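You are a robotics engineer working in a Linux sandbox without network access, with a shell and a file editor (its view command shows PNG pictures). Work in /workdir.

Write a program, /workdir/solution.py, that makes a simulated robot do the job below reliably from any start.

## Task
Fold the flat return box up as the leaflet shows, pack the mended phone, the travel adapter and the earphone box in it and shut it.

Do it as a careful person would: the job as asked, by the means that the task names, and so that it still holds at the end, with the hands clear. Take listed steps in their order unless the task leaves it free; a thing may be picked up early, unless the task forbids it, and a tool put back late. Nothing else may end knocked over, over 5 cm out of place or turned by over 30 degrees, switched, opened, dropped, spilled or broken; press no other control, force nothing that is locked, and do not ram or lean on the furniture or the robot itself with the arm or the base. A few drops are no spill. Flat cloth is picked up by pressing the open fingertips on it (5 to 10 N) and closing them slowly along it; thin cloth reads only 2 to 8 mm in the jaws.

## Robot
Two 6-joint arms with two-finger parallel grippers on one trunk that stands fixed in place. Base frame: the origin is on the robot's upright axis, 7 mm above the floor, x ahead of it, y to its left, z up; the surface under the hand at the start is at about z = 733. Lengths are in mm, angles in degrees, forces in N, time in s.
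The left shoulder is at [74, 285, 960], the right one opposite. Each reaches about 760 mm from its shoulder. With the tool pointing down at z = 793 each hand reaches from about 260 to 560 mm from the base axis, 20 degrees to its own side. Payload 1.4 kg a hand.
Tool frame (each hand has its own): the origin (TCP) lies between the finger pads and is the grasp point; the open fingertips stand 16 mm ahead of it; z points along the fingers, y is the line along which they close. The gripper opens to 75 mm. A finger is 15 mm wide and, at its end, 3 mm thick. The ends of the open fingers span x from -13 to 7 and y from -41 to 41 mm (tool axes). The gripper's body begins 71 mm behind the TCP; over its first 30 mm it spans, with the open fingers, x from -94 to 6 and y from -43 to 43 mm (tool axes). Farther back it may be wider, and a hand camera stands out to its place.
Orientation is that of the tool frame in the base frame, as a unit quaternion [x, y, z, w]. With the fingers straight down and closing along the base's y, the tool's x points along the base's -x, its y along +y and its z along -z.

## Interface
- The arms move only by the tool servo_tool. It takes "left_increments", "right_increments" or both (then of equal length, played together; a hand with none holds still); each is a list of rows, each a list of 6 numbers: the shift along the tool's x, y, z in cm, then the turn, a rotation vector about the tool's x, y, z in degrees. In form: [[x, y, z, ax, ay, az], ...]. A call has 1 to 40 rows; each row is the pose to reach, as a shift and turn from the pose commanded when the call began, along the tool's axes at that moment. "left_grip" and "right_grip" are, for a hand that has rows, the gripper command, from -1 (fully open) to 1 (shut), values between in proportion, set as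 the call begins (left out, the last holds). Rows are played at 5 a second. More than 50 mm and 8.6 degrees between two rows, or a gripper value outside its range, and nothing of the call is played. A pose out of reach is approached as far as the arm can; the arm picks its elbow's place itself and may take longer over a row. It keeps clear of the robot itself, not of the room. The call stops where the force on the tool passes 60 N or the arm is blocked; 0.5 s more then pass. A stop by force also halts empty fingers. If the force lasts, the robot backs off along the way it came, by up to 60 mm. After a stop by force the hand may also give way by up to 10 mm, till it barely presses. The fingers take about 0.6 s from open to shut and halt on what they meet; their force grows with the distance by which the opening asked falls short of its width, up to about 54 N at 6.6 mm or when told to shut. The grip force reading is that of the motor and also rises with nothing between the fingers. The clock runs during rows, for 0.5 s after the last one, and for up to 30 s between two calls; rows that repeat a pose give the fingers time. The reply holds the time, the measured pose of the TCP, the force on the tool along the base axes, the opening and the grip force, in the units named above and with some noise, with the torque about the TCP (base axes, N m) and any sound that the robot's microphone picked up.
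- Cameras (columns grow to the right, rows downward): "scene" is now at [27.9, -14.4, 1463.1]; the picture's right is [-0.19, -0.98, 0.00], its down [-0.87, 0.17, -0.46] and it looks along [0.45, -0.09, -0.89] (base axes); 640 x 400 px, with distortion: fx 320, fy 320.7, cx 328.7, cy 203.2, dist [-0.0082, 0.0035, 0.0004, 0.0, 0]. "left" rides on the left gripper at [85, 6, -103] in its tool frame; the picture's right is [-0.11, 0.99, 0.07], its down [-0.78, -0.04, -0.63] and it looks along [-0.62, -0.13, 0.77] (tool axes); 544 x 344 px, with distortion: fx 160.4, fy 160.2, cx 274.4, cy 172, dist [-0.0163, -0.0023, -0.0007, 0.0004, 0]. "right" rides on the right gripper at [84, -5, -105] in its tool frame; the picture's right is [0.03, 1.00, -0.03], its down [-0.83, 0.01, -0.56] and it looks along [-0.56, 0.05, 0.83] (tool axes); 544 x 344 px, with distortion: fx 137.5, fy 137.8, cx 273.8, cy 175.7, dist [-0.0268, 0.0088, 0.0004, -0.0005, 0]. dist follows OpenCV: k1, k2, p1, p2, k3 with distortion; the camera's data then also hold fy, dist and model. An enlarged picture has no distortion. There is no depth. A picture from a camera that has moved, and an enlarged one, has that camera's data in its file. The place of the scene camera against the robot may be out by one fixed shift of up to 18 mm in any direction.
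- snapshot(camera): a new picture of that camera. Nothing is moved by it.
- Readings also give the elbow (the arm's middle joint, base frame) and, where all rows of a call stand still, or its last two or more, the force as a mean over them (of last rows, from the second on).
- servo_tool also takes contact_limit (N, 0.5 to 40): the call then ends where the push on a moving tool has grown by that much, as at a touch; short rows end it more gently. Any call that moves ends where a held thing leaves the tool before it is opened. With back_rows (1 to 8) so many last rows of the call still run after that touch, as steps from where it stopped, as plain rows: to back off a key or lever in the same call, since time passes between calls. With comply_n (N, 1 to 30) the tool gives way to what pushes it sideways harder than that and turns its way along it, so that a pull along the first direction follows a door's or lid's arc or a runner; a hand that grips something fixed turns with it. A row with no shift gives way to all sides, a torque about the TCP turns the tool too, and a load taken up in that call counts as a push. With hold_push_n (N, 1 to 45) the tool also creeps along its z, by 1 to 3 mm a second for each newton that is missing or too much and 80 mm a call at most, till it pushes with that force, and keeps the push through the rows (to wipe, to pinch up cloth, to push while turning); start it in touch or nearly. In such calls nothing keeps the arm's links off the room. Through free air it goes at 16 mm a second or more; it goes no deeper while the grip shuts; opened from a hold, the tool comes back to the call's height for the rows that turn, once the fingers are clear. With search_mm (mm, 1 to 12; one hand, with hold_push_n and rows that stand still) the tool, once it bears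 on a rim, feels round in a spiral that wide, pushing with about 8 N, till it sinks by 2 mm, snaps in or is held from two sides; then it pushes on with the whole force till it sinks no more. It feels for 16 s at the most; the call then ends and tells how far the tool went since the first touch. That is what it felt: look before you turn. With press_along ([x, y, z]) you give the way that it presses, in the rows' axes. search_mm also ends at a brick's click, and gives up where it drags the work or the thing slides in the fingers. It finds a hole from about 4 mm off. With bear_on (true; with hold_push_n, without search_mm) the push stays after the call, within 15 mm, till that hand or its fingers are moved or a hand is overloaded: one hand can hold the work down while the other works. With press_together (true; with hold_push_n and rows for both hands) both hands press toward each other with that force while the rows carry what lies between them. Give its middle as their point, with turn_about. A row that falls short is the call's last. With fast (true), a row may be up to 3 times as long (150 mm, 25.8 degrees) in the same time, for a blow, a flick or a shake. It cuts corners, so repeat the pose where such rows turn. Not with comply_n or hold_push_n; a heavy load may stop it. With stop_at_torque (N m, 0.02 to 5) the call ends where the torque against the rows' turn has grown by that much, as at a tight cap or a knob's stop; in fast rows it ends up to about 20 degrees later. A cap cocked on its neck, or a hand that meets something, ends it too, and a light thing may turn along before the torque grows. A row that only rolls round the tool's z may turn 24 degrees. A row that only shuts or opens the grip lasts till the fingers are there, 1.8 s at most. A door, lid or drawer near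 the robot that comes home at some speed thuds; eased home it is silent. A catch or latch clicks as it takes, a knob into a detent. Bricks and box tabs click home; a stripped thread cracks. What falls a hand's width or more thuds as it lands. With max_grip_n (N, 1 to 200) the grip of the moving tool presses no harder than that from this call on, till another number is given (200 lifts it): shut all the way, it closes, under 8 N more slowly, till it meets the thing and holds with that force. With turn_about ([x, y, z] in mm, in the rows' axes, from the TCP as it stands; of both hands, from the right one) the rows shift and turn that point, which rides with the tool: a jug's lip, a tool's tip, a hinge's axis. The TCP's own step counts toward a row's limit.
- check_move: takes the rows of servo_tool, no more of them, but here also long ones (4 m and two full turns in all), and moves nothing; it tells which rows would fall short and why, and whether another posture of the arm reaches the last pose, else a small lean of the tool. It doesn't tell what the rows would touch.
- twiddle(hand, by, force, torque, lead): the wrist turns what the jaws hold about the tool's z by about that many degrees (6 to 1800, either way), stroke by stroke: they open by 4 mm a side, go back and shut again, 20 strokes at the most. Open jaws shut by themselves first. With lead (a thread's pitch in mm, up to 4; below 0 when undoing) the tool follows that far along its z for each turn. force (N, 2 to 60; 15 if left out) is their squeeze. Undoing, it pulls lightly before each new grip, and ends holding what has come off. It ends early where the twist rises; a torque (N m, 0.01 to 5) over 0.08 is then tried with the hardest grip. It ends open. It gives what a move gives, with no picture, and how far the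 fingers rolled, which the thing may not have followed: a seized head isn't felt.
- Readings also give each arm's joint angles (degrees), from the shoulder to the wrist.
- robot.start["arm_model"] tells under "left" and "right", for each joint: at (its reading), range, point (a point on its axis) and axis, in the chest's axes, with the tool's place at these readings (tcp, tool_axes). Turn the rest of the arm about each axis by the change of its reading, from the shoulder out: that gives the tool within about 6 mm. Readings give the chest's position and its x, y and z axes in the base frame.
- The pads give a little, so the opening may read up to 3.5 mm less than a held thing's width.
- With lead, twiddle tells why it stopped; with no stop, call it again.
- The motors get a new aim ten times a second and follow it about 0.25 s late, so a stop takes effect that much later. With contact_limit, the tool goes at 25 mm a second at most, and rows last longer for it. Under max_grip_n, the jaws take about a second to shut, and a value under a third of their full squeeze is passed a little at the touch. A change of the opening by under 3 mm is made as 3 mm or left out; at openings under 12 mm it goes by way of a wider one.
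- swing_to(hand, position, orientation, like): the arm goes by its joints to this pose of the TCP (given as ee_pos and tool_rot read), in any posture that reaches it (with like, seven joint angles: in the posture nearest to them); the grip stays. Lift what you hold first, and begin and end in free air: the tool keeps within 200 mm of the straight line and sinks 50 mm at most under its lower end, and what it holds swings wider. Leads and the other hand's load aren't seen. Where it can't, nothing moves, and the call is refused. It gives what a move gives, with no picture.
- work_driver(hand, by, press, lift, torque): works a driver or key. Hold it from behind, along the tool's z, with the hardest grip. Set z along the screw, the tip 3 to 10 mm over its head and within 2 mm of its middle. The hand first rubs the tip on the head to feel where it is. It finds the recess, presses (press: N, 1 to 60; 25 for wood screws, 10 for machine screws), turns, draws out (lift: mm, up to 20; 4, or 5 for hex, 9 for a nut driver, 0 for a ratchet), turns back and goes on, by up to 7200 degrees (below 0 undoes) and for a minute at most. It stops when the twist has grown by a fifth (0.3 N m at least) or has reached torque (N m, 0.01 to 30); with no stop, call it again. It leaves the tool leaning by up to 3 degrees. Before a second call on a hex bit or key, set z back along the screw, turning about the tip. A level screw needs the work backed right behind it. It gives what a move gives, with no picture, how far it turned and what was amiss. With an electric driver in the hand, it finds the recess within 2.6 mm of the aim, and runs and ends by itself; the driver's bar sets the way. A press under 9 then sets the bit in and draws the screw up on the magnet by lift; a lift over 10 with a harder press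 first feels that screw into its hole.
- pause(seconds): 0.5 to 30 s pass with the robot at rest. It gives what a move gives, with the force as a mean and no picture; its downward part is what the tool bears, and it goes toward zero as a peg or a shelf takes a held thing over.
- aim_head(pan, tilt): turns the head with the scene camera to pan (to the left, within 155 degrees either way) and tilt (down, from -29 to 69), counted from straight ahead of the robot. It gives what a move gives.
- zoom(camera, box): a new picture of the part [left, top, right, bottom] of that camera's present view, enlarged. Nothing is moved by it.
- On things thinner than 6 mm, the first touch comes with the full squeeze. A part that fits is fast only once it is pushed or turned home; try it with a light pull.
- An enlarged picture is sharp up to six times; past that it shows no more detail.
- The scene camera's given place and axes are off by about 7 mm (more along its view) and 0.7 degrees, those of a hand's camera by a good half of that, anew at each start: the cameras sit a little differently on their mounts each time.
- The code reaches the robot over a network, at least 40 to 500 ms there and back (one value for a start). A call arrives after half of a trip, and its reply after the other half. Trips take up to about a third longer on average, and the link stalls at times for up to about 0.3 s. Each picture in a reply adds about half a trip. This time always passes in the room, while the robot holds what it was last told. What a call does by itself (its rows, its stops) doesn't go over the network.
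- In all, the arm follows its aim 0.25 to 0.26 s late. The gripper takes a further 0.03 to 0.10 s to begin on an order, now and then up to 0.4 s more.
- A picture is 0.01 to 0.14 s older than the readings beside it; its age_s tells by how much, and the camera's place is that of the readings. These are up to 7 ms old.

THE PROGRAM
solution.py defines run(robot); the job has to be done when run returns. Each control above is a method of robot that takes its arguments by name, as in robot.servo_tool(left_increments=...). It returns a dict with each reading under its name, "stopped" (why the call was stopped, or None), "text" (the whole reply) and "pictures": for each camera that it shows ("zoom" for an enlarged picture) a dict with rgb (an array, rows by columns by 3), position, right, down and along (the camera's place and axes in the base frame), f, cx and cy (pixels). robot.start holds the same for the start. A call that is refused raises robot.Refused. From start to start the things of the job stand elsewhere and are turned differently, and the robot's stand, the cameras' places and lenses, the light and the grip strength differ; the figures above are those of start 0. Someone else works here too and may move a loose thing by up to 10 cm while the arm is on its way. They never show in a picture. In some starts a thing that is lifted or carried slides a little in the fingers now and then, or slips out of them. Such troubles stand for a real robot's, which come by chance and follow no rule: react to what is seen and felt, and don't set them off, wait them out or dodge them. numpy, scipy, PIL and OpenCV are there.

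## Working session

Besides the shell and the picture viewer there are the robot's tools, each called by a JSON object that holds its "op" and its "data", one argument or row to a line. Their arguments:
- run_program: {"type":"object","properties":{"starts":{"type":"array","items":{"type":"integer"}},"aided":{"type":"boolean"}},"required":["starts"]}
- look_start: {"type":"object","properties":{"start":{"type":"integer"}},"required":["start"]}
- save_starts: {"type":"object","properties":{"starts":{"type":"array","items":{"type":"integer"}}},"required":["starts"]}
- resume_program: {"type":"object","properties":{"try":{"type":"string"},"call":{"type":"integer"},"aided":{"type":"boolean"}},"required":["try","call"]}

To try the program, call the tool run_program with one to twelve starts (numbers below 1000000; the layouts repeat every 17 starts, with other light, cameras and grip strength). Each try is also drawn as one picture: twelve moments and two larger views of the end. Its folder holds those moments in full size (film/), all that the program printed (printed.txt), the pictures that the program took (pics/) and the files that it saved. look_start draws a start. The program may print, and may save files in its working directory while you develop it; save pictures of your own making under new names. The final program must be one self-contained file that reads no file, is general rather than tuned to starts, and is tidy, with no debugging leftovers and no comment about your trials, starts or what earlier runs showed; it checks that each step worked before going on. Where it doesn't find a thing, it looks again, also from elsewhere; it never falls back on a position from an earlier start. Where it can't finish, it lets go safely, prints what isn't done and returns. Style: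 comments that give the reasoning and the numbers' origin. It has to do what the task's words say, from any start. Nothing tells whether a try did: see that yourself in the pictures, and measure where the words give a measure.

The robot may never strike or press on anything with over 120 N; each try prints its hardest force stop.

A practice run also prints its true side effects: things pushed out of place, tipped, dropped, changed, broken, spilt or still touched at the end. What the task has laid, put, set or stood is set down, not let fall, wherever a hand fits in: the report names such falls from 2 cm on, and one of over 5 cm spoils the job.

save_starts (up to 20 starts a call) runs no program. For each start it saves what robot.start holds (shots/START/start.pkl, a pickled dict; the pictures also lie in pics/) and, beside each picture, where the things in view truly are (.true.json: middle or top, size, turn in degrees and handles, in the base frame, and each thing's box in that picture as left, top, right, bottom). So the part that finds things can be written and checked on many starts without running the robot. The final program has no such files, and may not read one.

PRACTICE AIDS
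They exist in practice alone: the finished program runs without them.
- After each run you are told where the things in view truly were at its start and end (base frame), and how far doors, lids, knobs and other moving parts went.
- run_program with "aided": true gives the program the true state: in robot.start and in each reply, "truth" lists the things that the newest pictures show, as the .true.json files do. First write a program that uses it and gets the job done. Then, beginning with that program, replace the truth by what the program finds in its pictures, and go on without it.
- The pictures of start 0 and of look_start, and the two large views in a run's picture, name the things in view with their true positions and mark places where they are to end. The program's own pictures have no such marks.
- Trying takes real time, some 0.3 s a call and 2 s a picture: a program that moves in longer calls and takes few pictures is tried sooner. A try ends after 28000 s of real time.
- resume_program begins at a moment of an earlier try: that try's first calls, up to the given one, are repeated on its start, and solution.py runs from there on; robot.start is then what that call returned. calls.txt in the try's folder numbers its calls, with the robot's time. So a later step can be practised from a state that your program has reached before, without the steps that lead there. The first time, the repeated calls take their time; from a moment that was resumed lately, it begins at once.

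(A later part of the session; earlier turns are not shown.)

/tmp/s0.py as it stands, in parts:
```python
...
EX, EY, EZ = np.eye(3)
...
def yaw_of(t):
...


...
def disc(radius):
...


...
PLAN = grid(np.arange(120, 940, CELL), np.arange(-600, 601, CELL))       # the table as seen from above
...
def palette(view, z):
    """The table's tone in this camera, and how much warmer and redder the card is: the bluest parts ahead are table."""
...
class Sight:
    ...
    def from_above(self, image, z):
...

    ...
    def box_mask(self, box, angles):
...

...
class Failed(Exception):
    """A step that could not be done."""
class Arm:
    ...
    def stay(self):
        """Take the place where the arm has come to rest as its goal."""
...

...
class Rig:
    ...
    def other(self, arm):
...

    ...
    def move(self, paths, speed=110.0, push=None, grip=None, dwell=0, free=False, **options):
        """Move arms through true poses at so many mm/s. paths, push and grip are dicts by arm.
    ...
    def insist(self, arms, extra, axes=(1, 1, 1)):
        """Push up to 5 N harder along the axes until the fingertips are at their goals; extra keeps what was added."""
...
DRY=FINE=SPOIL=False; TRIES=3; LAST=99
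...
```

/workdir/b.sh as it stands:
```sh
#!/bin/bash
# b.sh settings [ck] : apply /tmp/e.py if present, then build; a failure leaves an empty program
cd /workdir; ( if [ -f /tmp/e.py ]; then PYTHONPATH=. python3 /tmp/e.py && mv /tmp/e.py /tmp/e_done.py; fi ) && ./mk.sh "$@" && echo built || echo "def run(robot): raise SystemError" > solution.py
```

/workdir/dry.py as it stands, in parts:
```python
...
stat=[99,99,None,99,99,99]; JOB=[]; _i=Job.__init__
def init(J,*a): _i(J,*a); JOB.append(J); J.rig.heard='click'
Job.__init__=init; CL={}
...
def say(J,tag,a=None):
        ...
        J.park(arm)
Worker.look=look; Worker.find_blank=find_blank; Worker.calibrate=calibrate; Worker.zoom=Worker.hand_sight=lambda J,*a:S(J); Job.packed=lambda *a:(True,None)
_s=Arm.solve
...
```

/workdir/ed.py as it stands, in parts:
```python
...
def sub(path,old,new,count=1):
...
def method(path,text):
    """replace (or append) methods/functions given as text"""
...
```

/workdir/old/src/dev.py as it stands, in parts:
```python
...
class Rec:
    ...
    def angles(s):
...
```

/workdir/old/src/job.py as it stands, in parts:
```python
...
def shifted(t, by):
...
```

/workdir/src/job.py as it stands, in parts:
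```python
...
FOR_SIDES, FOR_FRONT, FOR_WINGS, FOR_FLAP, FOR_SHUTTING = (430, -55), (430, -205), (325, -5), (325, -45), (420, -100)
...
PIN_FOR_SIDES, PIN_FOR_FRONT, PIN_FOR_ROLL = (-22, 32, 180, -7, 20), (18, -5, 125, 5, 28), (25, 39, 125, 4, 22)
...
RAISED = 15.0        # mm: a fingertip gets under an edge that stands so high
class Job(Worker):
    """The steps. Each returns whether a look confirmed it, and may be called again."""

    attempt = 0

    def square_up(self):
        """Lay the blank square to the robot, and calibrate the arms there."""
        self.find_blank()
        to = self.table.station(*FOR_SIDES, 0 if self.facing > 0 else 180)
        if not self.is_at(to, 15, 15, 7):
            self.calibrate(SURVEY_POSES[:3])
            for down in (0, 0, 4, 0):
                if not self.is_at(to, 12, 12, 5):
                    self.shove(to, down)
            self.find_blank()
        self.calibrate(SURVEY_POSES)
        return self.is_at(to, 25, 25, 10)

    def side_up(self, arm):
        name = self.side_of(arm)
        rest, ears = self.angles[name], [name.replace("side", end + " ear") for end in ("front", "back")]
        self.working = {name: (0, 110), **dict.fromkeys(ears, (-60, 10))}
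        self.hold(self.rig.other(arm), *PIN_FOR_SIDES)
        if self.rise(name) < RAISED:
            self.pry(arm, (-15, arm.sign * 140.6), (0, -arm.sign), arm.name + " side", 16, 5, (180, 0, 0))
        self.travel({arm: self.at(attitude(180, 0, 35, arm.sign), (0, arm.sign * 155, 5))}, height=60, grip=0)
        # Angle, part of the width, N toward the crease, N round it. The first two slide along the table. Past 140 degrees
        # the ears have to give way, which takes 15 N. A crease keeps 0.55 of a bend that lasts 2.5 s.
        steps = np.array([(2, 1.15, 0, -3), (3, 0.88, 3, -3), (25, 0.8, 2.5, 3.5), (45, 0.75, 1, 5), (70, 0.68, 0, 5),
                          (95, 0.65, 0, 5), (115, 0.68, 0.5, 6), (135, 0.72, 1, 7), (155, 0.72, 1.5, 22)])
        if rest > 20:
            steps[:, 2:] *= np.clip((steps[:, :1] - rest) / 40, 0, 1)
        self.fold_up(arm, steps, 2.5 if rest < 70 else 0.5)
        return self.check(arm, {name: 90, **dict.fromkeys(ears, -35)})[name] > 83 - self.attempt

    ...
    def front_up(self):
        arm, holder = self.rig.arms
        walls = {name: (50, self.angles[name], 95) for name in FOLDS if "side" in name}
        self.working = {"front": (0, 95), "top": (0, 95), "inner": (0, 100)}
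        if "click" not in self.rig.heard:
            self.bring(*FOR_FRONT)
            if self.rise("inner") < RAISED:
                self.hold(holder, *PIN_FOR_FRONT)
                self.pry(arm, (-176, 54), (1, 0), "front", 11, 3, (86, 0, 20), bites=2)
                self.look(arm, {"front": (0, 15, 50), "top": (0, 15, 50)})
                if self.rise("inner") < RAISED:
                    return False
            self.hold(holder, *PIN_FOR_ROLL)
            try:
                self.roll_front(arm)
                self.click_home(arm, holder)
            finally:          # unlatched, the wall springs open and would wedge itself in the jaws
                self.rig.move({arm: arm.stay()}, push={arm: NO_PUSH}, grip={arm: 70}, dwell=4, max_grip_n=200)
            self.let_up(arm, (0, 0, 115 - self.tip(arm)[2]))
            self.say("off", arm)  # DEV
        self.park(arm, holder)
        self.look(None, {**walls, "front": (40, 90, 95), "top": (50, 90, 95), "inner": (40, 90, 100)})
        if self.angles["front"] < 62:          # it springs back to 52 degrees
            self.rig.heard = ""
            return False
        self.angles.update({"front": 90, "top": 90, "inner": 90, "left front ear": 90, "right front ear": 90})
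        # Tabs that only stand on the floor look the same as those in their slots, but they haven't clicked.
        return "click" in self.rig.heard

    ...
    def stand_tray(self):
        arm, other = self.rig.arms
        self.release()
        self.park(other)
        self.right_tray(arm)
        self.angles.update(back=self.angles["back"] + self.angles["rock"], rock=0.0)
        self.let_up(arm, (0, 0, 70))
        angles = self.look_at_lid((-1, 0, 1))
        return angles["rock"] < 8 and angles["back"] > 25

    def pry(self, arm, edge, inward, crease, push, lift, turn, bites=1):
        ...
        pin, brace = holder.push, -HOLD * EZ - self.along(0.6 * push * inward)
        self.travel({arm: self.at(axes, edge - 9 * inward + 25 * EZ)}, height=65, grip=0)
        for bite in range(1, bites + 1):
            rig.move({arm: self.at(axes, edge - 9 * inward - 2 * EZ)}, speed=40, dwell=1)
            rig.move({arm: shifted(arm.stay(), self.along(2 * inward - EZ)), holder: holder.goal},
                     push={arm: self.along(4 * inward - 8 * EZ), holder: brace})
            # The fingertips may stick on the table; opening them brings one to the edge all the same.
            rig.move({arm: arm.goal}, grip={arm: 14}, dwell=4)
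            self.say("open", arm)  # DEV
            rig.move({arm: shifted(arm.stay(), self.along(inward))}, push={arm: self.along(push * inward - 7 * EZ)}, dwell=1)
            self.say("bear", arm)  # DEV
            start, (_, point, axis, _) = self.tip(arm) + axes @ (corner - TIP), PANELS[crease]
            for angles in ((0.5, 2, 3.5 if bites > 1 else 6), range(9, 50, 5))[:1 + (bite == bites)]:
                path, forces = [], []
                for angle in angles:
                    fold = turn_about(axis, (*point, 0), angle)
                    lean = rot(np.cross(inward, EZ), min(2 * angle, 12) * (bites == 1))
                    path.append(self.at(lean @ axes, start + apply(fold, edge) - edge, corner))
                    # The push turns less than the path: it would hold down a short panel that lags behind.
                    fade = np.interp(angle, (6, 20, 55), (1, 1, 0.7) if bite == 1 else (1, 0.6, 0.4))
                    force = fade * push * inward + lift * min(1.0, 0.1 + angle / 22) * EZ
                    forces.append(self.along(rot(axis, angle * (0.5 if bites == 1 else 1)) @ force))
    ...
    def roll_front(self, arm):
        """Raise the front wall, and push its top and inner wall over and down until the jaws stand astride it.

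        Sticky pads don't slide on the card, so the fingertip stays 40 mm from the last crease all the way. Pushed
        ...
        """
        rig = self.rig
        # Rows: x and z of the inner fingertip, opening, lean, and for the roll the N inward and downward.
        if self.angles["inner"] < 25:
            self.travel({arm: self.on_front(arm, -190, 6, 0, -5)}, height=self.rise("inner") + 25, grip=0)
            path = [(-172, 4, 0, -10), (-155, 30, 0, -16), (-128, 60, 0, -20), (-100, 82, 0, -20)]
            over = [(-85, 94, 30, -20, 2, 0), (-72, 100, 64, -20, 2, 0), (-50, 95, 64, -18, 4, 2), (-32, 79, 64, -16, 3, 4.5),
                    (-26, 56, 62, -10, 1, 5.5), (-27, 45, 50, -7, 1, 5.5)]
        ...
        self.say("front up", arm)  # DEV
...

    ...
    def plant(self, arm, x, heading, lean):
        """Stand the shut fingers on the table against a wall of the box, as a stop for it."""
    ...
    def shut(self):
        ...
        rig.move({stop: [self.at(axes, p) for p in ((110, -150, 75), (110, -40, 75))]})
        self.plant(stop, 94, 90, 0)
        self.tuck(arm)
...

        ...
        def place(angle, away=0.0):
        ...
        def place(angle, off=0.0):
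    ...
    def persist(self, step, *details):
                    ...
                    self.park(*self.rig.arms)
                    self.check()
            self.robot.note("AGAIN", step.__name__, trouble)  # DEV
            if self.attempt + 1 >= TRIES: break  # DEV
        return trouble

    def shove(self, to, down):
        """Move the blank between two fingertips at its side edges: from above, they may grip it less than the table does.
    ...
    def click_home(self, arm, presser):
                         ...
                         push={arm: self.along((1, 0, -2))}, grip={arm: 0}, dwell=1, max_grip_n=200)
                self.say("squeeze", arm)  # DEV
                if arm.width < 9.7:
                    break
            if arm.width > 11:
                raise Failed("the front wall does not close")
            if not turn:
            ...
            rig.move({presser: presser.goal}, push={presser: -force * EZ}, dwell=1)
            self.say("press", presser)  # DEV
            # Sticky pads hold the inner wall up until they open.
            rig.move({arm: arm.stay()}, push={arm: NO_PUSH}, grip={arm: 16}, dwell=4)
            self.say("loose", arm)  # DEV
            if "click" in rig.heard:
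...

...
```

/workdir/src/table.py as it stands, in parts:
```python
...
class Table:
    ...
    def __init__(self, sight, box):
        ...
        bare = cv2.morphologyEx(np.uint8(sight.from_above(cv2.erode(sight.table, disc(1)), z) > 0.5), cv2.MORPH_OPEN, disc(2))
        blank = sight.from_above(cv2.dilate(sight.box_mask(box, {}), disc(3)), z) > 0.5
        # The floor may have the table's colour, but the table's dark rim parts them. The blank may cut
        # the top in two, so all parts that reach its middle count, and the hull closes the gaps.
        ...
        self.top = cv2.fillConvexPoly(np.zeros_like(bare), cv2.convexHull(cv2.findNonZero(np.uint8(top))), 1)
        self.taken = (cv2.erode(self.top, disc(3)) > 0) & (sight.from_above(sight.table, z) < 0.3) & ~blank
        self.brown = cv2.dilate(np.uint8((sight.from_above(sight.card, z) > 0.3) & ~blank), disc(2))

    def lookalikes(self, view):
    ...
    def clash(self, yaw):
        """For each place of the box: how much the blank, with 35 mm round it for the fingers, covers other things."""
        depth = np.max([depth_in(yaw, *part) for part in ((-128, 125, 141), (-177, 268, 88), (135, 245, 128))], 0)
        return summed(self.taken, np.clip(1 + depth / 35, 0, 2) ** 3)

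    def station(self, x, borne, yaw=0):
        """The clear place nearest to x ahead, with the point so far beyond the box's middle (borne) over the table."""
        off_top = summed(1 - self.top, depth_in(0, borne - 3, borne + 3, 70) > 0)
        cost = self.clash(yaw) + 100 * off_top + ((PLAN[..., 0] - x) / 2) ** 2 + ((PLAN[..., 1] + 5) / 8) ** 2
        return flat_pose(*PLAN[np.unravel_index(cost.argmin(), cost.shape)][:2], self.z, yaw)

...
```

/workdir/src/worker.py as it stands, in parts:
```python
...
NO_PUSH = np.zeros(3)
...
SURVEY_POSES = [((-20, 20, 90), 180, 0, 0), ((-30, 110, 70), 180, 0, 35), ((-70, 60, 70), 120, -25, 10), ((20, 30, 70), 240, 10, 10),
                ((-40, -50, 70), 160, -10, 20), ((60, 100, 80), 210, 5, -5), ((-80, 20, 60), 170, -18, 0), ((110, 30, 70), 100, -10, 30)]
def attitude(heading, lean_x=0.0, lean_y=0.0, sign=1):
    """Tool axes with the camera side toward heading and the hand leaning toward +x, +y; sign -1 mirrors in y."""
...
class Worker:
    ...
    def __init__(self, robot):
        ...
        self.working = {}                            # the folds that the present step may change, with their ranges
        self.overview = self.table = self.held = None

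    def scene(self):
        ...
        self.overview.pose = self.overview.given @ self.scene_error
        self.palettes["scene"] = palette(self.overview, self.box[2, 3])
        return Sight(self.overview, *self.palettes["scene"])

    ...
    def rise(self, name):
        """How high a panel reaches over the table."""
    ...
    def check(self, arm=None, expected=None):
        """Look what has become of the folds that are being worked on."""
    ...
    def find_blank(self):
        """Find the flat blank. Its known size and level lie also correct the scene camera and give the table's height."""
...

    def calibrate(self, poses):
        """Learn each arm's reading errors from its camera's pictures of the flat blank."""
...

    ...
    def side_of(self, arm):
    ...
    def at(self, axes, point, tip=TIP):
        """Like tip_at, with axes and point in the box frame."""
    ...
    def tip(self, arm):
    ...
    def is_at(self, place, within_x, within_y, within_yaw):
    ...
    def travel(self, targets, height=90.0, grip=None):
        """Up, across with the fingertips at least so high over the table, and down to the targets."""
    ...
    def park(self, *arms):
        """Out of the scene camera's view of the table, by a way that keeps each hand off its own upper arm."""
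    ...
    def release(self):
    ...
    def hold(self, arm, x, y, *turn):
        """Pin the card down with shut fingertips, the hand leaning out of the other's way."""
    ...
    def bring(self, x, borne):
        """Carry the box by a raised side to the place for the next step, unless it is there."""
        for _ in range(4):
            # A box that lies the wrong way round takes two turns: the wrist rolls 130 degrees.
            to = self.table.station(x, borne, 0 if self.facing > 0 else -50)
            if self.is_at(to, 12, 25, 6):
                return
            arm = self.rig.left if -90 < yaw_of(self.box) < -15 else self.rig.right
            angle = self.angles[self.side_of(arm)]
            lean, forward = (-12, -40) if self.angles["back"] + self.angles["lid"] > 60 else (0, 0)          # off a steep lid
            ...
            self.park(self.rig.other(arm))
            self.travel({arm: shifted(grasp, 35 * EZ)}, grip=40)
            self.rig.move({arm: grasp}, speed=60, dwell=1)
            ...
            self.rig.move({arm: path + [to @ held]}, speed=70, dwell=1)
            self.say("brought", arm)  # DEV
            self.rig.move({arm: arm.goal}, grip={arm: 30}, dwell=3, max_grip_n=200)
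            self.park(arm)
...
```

```bash
cd /workdir && cat ed.py && cat > /tmp/e.py <<'E'
from ed import *
J,W,T='src/job.py','src/worker.py','src/table.py'
sub(J,"self.plant(stop, 94, 90, 0)","self.plant(stop, 91, 95, 12)")
sub(J,"[(-85, 94, 30, -20, 2, 0), (-72, 100, 64, -20, 2, 0), (-50, 95, 64, -18, 4, 2)","[(-85, 91, 30, -20, 2, 0), (-71, 97, 64, -20, 2, 0), (-50, 93, 64, -18, 4, 2)")
sub(J,"range(9, 50, 5))[:1","range(9, 40 if bites > 1 else 50, 5))[:1")
sub(J,'''            self.say("open", arm)  # DEV
''','''            self.say("open", arm)  # DEV
            if self.tip(arm)[2] > 8:
                raise Failed("something lies beside the card")
''')
sub(J,'''            self.say("bear", arm)  # DEV
''','''            self.say("bear", arm)  # DEV
            if (self.tip(arm) - edge) @ inward > 18:
                raise Failed("the finger has slipped over the card's edge")
''')
sub(J,'''        self.hold(self.rig.other(arm), *PIN_FOR_SIDES)
        if self.rise(name) < RAISED:''','''        if self.attempt and self.angles[self.side_of(self.rig.left)] < 5:          # something may have been put beside it
            self.lay_square()
        elif self.attempt and arm is self.rig.right and self.facing > 0:
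            self.bring(*FOR_SIDES)
        self.hold(self.rig.other(arm), *PIN_FOR_SIDES)
        if self.rise(name) < RAISED:''')
method(J,'''    def square_up(self):
        """Lay the blank square to the robot, and calibrate the arms there."""
        self.find_blank()
        if not self.is_at(self.square_place(), 15, 8, 6):
            self.calibrate(SURVEY_POSES[:3])
            self.lay_square()
            self.find_blank()
        self.calibrate(SURVEY_POSES)
        return self.is_at(self.square_place(), 25, 25, 10)

    def square_place(self):
        return self.table.station(*FOR_SIDES, 0 if self.facing > 0 else 180)

    def lay_square(self):
        to = self.square_place()
        for down in (0, 0, 4, 0):
            if not self.is_at(to, 12, 8, 5):
                self.release()
                self.shove(to, down)
''')
sub(J,'''            self.bring(*FOR_FRONT)
''','''            self.bring(*FOR_FRONT)
            if self.attempt:          # only a view from the side tells the three folds apart
                self.travel({arm: self.at(attitude(90, 10, 25), (-100, 150, 110))}, height=110, grip=0)
                self.check(arm)
''')
sub(J,'''        if self.angles["inner"] < 25:
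            self.travel({arm: self.on_front''','''        if self.angles["front"] + self.angles["top"] + self.angles["inner"] < 90:
            self.travel({arm: self.on_front''')
sub(J,'''            if arm.width > 11:
                raise Failed("the front wall does not close")''','''            if not 5 < arm.width < 11:
                raise Failed("the front wall has not closed between the jaws")''')
sub(J,'''            self.say("press", presser)  # DEV
''','''            self.say("press", presser)  # DEV
            if self.tip(presser)[2] < 33:
                raise Failed("the finger has slipped off the front wall")
''')
sub(T,'''        self.taken = (cv2.erode(self.top, disc(3)) > 0) & (sight.from_above(sight.table, z) < 0.3) & ~blank
        self.brown = cv2.dilate(np.uint8((sight.from_above(sight.card, z) > 0.3) & ~blank), disc(2))
''','''        self.brown = cv2.dilate(np.uint8((sight.from_above(sight.card, z) > 0.3) & self.beside(sight, box, {})), disc(2))
        self.note_things(sight, box, {})

    def beside(self, sight, box, angles):
        return sight.from_above(cv2.dilate(sight.box_mask(box, angles), disc(3)), self.z) < 0.5

    def note_things(self, sight, box, angles):
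        self.taken = (cv2.erode(self.top, disc(3)) > 0) & (sight.from_above(sight.table, self.z) < 0.3) & self.beside(sight, box, angles)
        # Card that shows beside the model is the box's own.
        self.taken &= (sight.from_above(sight.card, self.z) < 0.3) | (self.brown > 0)
''')
sub(T,'''        blank = sight.from_above(cv2.dilate(sight.box_mask(box, {}), disc(3)), z) > 0.5
''','')
sub(T,'''((-128, 125, 141), (-177, 268, 88), (135, 245, 128))''','''((-128, 125, 141), (-177, 268, 88), (135, 245, 128), (-30, 35, 168))''')
sub(T,'''        cost = self.clash(yaw) + 100 * off_top + ((PLAN[..., 0] - x) / 2) ** 2 + ((PLAN[..., 1] + 5) / 8) ** 2
''','''        ahead = PLAN[..., 0] - x          # too near is worse than too far: the hands would meet the shoulder plate
        cost = self.clash(yaw) + 100 * off_top + (ahead / np.where(ahead > 0, 2, 0.5)) ** 2 + ((PLAN[..., 1] + 5) / 8) ** 2
''')
sub(W,'''    def calibrate(self, poses):''','''    def survey(self):
        """With the hands out of the way, note where the other things stand now: someone may have moved one."""
        self.release()
        self.park(*self.rig.arms)
        self.table.note_things(self.scene(), self.box, self.angles)

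    def calibrate(self, poses):''')
sub(W,'''        self.palettes["scene"] = palette(self.overview, self.box[2, 3])
''','''        if not self.table:
            self.palettes["scene"] = palette(self.overview, self.box[2, 3])
''')
sub(W,'''        for _ in range(4):
            # A box that lies the wrong way round takes two turns: the wrist rolls 130 degrees.
            to = self.table.station(x, borne, 0 if self.facing > 0 else -50)
            if self.is_at(to, 12, 25, 6):
                return
            arm = self.rig.left if -90 < yaw_of(self.box) < -15 else self.rig.right
''','''        def place():          # a box that lies the wrong way round takes two turns: the wrist rolls 130 degrees
            return self.table.station(x, borne, 0 if self.facing > 0 else -50)
        for _ in range(4):
            if self.is_at(shifted(place(), 3 * EX), 11, 10 if self.attempt else 25, 6):
                return
            self.survey()
            to = place()
            arm = self.rig.left if -90 < yaw_of(self.box) < -15 or self.angles["right side"] < 50 else self.rig.right
''')
sub(W,'''            self.release()
            self.park(self.rig.other(arm))
            self.travel({arm: shifted(grasp, 35''','''            self.travel({arm: shifted(grasp, 35''')
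sub(W,'''            self.say("brought", arm)  # DEV
            self.rig.move({arm: arm.goal}, grip''','''            self.rig.insist([arm], {arm: NO_PUSH}, (1, 1, 0))
            self.say("brought", arm)  # DEV
            self.rig.move({arm: arm.stay()}, push={arm: NO_PUSH})
            self.rig.move({arm: arm.goal}, grip''')
sub(W,'''        self.overview = self.table = self.held = None
''','''        self.attempt = 0                             # how often the present step has failed
        self.overview = self.table = self.held = None
''')
sub(J,'''    attempt = 0

''','')
sub(J,'''                    self.check()
            self.robot.note''','''                    self.check()
                    self.survey()
            self.robot.note''')
E
./b.sh "" && python3 dry.py "range(17)" 0 10
```

```text
import re
def sub(path,old,new,count=1):
    s=open(path).read(); assert s.count(old)>=1,('missing',old); assert count!=1 or s.count(old)==1,('many',old); open(path,'w').write(s.replace(old,new))
def method(path,text):
    """replace (or append) methods/functions given as text"""
    s=open(path).read(); ind=re.match(r'\n*( *)',text).group(1)
    for part in re.split(r'\n+(?=%sdef )'%ind,'\n'+text.strip('\n'))[1:]:
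        name=re.match(r' *def (\w+)',part).group(1)
        m=re.search(r'^%sdef %s\(.*?\n(?=\n*(?:^ {0,%d}\S|\Z))'%(ind,name,len(ind)),s,re.S|re.M)
        s=s[:m.start()]+part+'\n'+s[m.end():] if m else s.rstrip('\n')+'\n\n'+('' if ind else '\n')+part+'\n'
    open(path,'w').write(s)

def drop(path,name,ind='    '):
    s=open(path).read()
    m=re.search(r'^%sdef %s\(.*?\n(?=\n*(?:^ {0,%d}\S|\Z))\n?'%(ind,name,len(ind)),s,re.S|re.M); assert m,name
    open(path,'w').write(s[:m.start()]+s[m.end():])
built
layout 0
  4 ear wrists 16
  4 ear free 0 wrists 16
  5 ear wrists 14Traceback (most recent call last):
  File "/workdir/dry.py", line 97, in <module>
    if STEP in which: f(*a)
                      ~^^^^
  File "<string>", line 1201, in back_up
  File "<string>", line 1084, in bring
  File "<string>", line 940, in survey
  File "<string>", line 862, in scene
TypeError: 'NoneType' object is not subscriptable
```

```bash
cd /workdir && sed -i 's/^Worker.look=look; /Worker.survey=lambda J:(J.release(),J.park(*J.rig.arms)); Worker.look=look; /' dry.py && cat > /tmp/e.py <<'E'
from ed import *
sub('src/job.py','''            self.say("squeeze", arm)  # DEV
''','''            self.say("squeeze", arm)  # DEV
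                if DRY: arm.width = 8  # DEV
''')
sub('dry.py',"JOB.append(J); J.rig.heard='click'","JOB.append(J)")
sub('dry.py',"if STEP in which: f(*a)","J.attempt=int(os.environ.get('ATT',0))\n                if STEP in which: f(*a)")
E
./b.sh "" && python3 dry.py "range(17)" 0 10; ATT=1 python3 dry.py "[7]" 0
```

```text
built
layout 0
  4 ear wrists 16
  4 ear free 0 wrists 16
  5 ear wrists 14
  8 rock box 2
  8 rocked box 2
  11 righted box 1
  12 flap box 1
  15 out box 1
  16 stop box 2
  16 tuck -53,10,110 box 2
  16 home box 2
  16 home box 2
  16 home box 2
  16 free box 2
  16 park box 2
layout 10
  4 ear wrists 16
  4 ear free 0 wrists 16
  5 ear wrists 15
  8 rock box 2
  8 rocked box 2
  11 righted box 1
  12 flap box 1
  15 out box 1
  16 stop plate 15
  16 astride plate 15
  16 swing plate 15
  16 stop box 2
  16 tuck -53,10,110 box 2
  16 home box 2
  16 home box 2
  16 home box 2
  16 free box 2
  16 park box 2
layout 0
```

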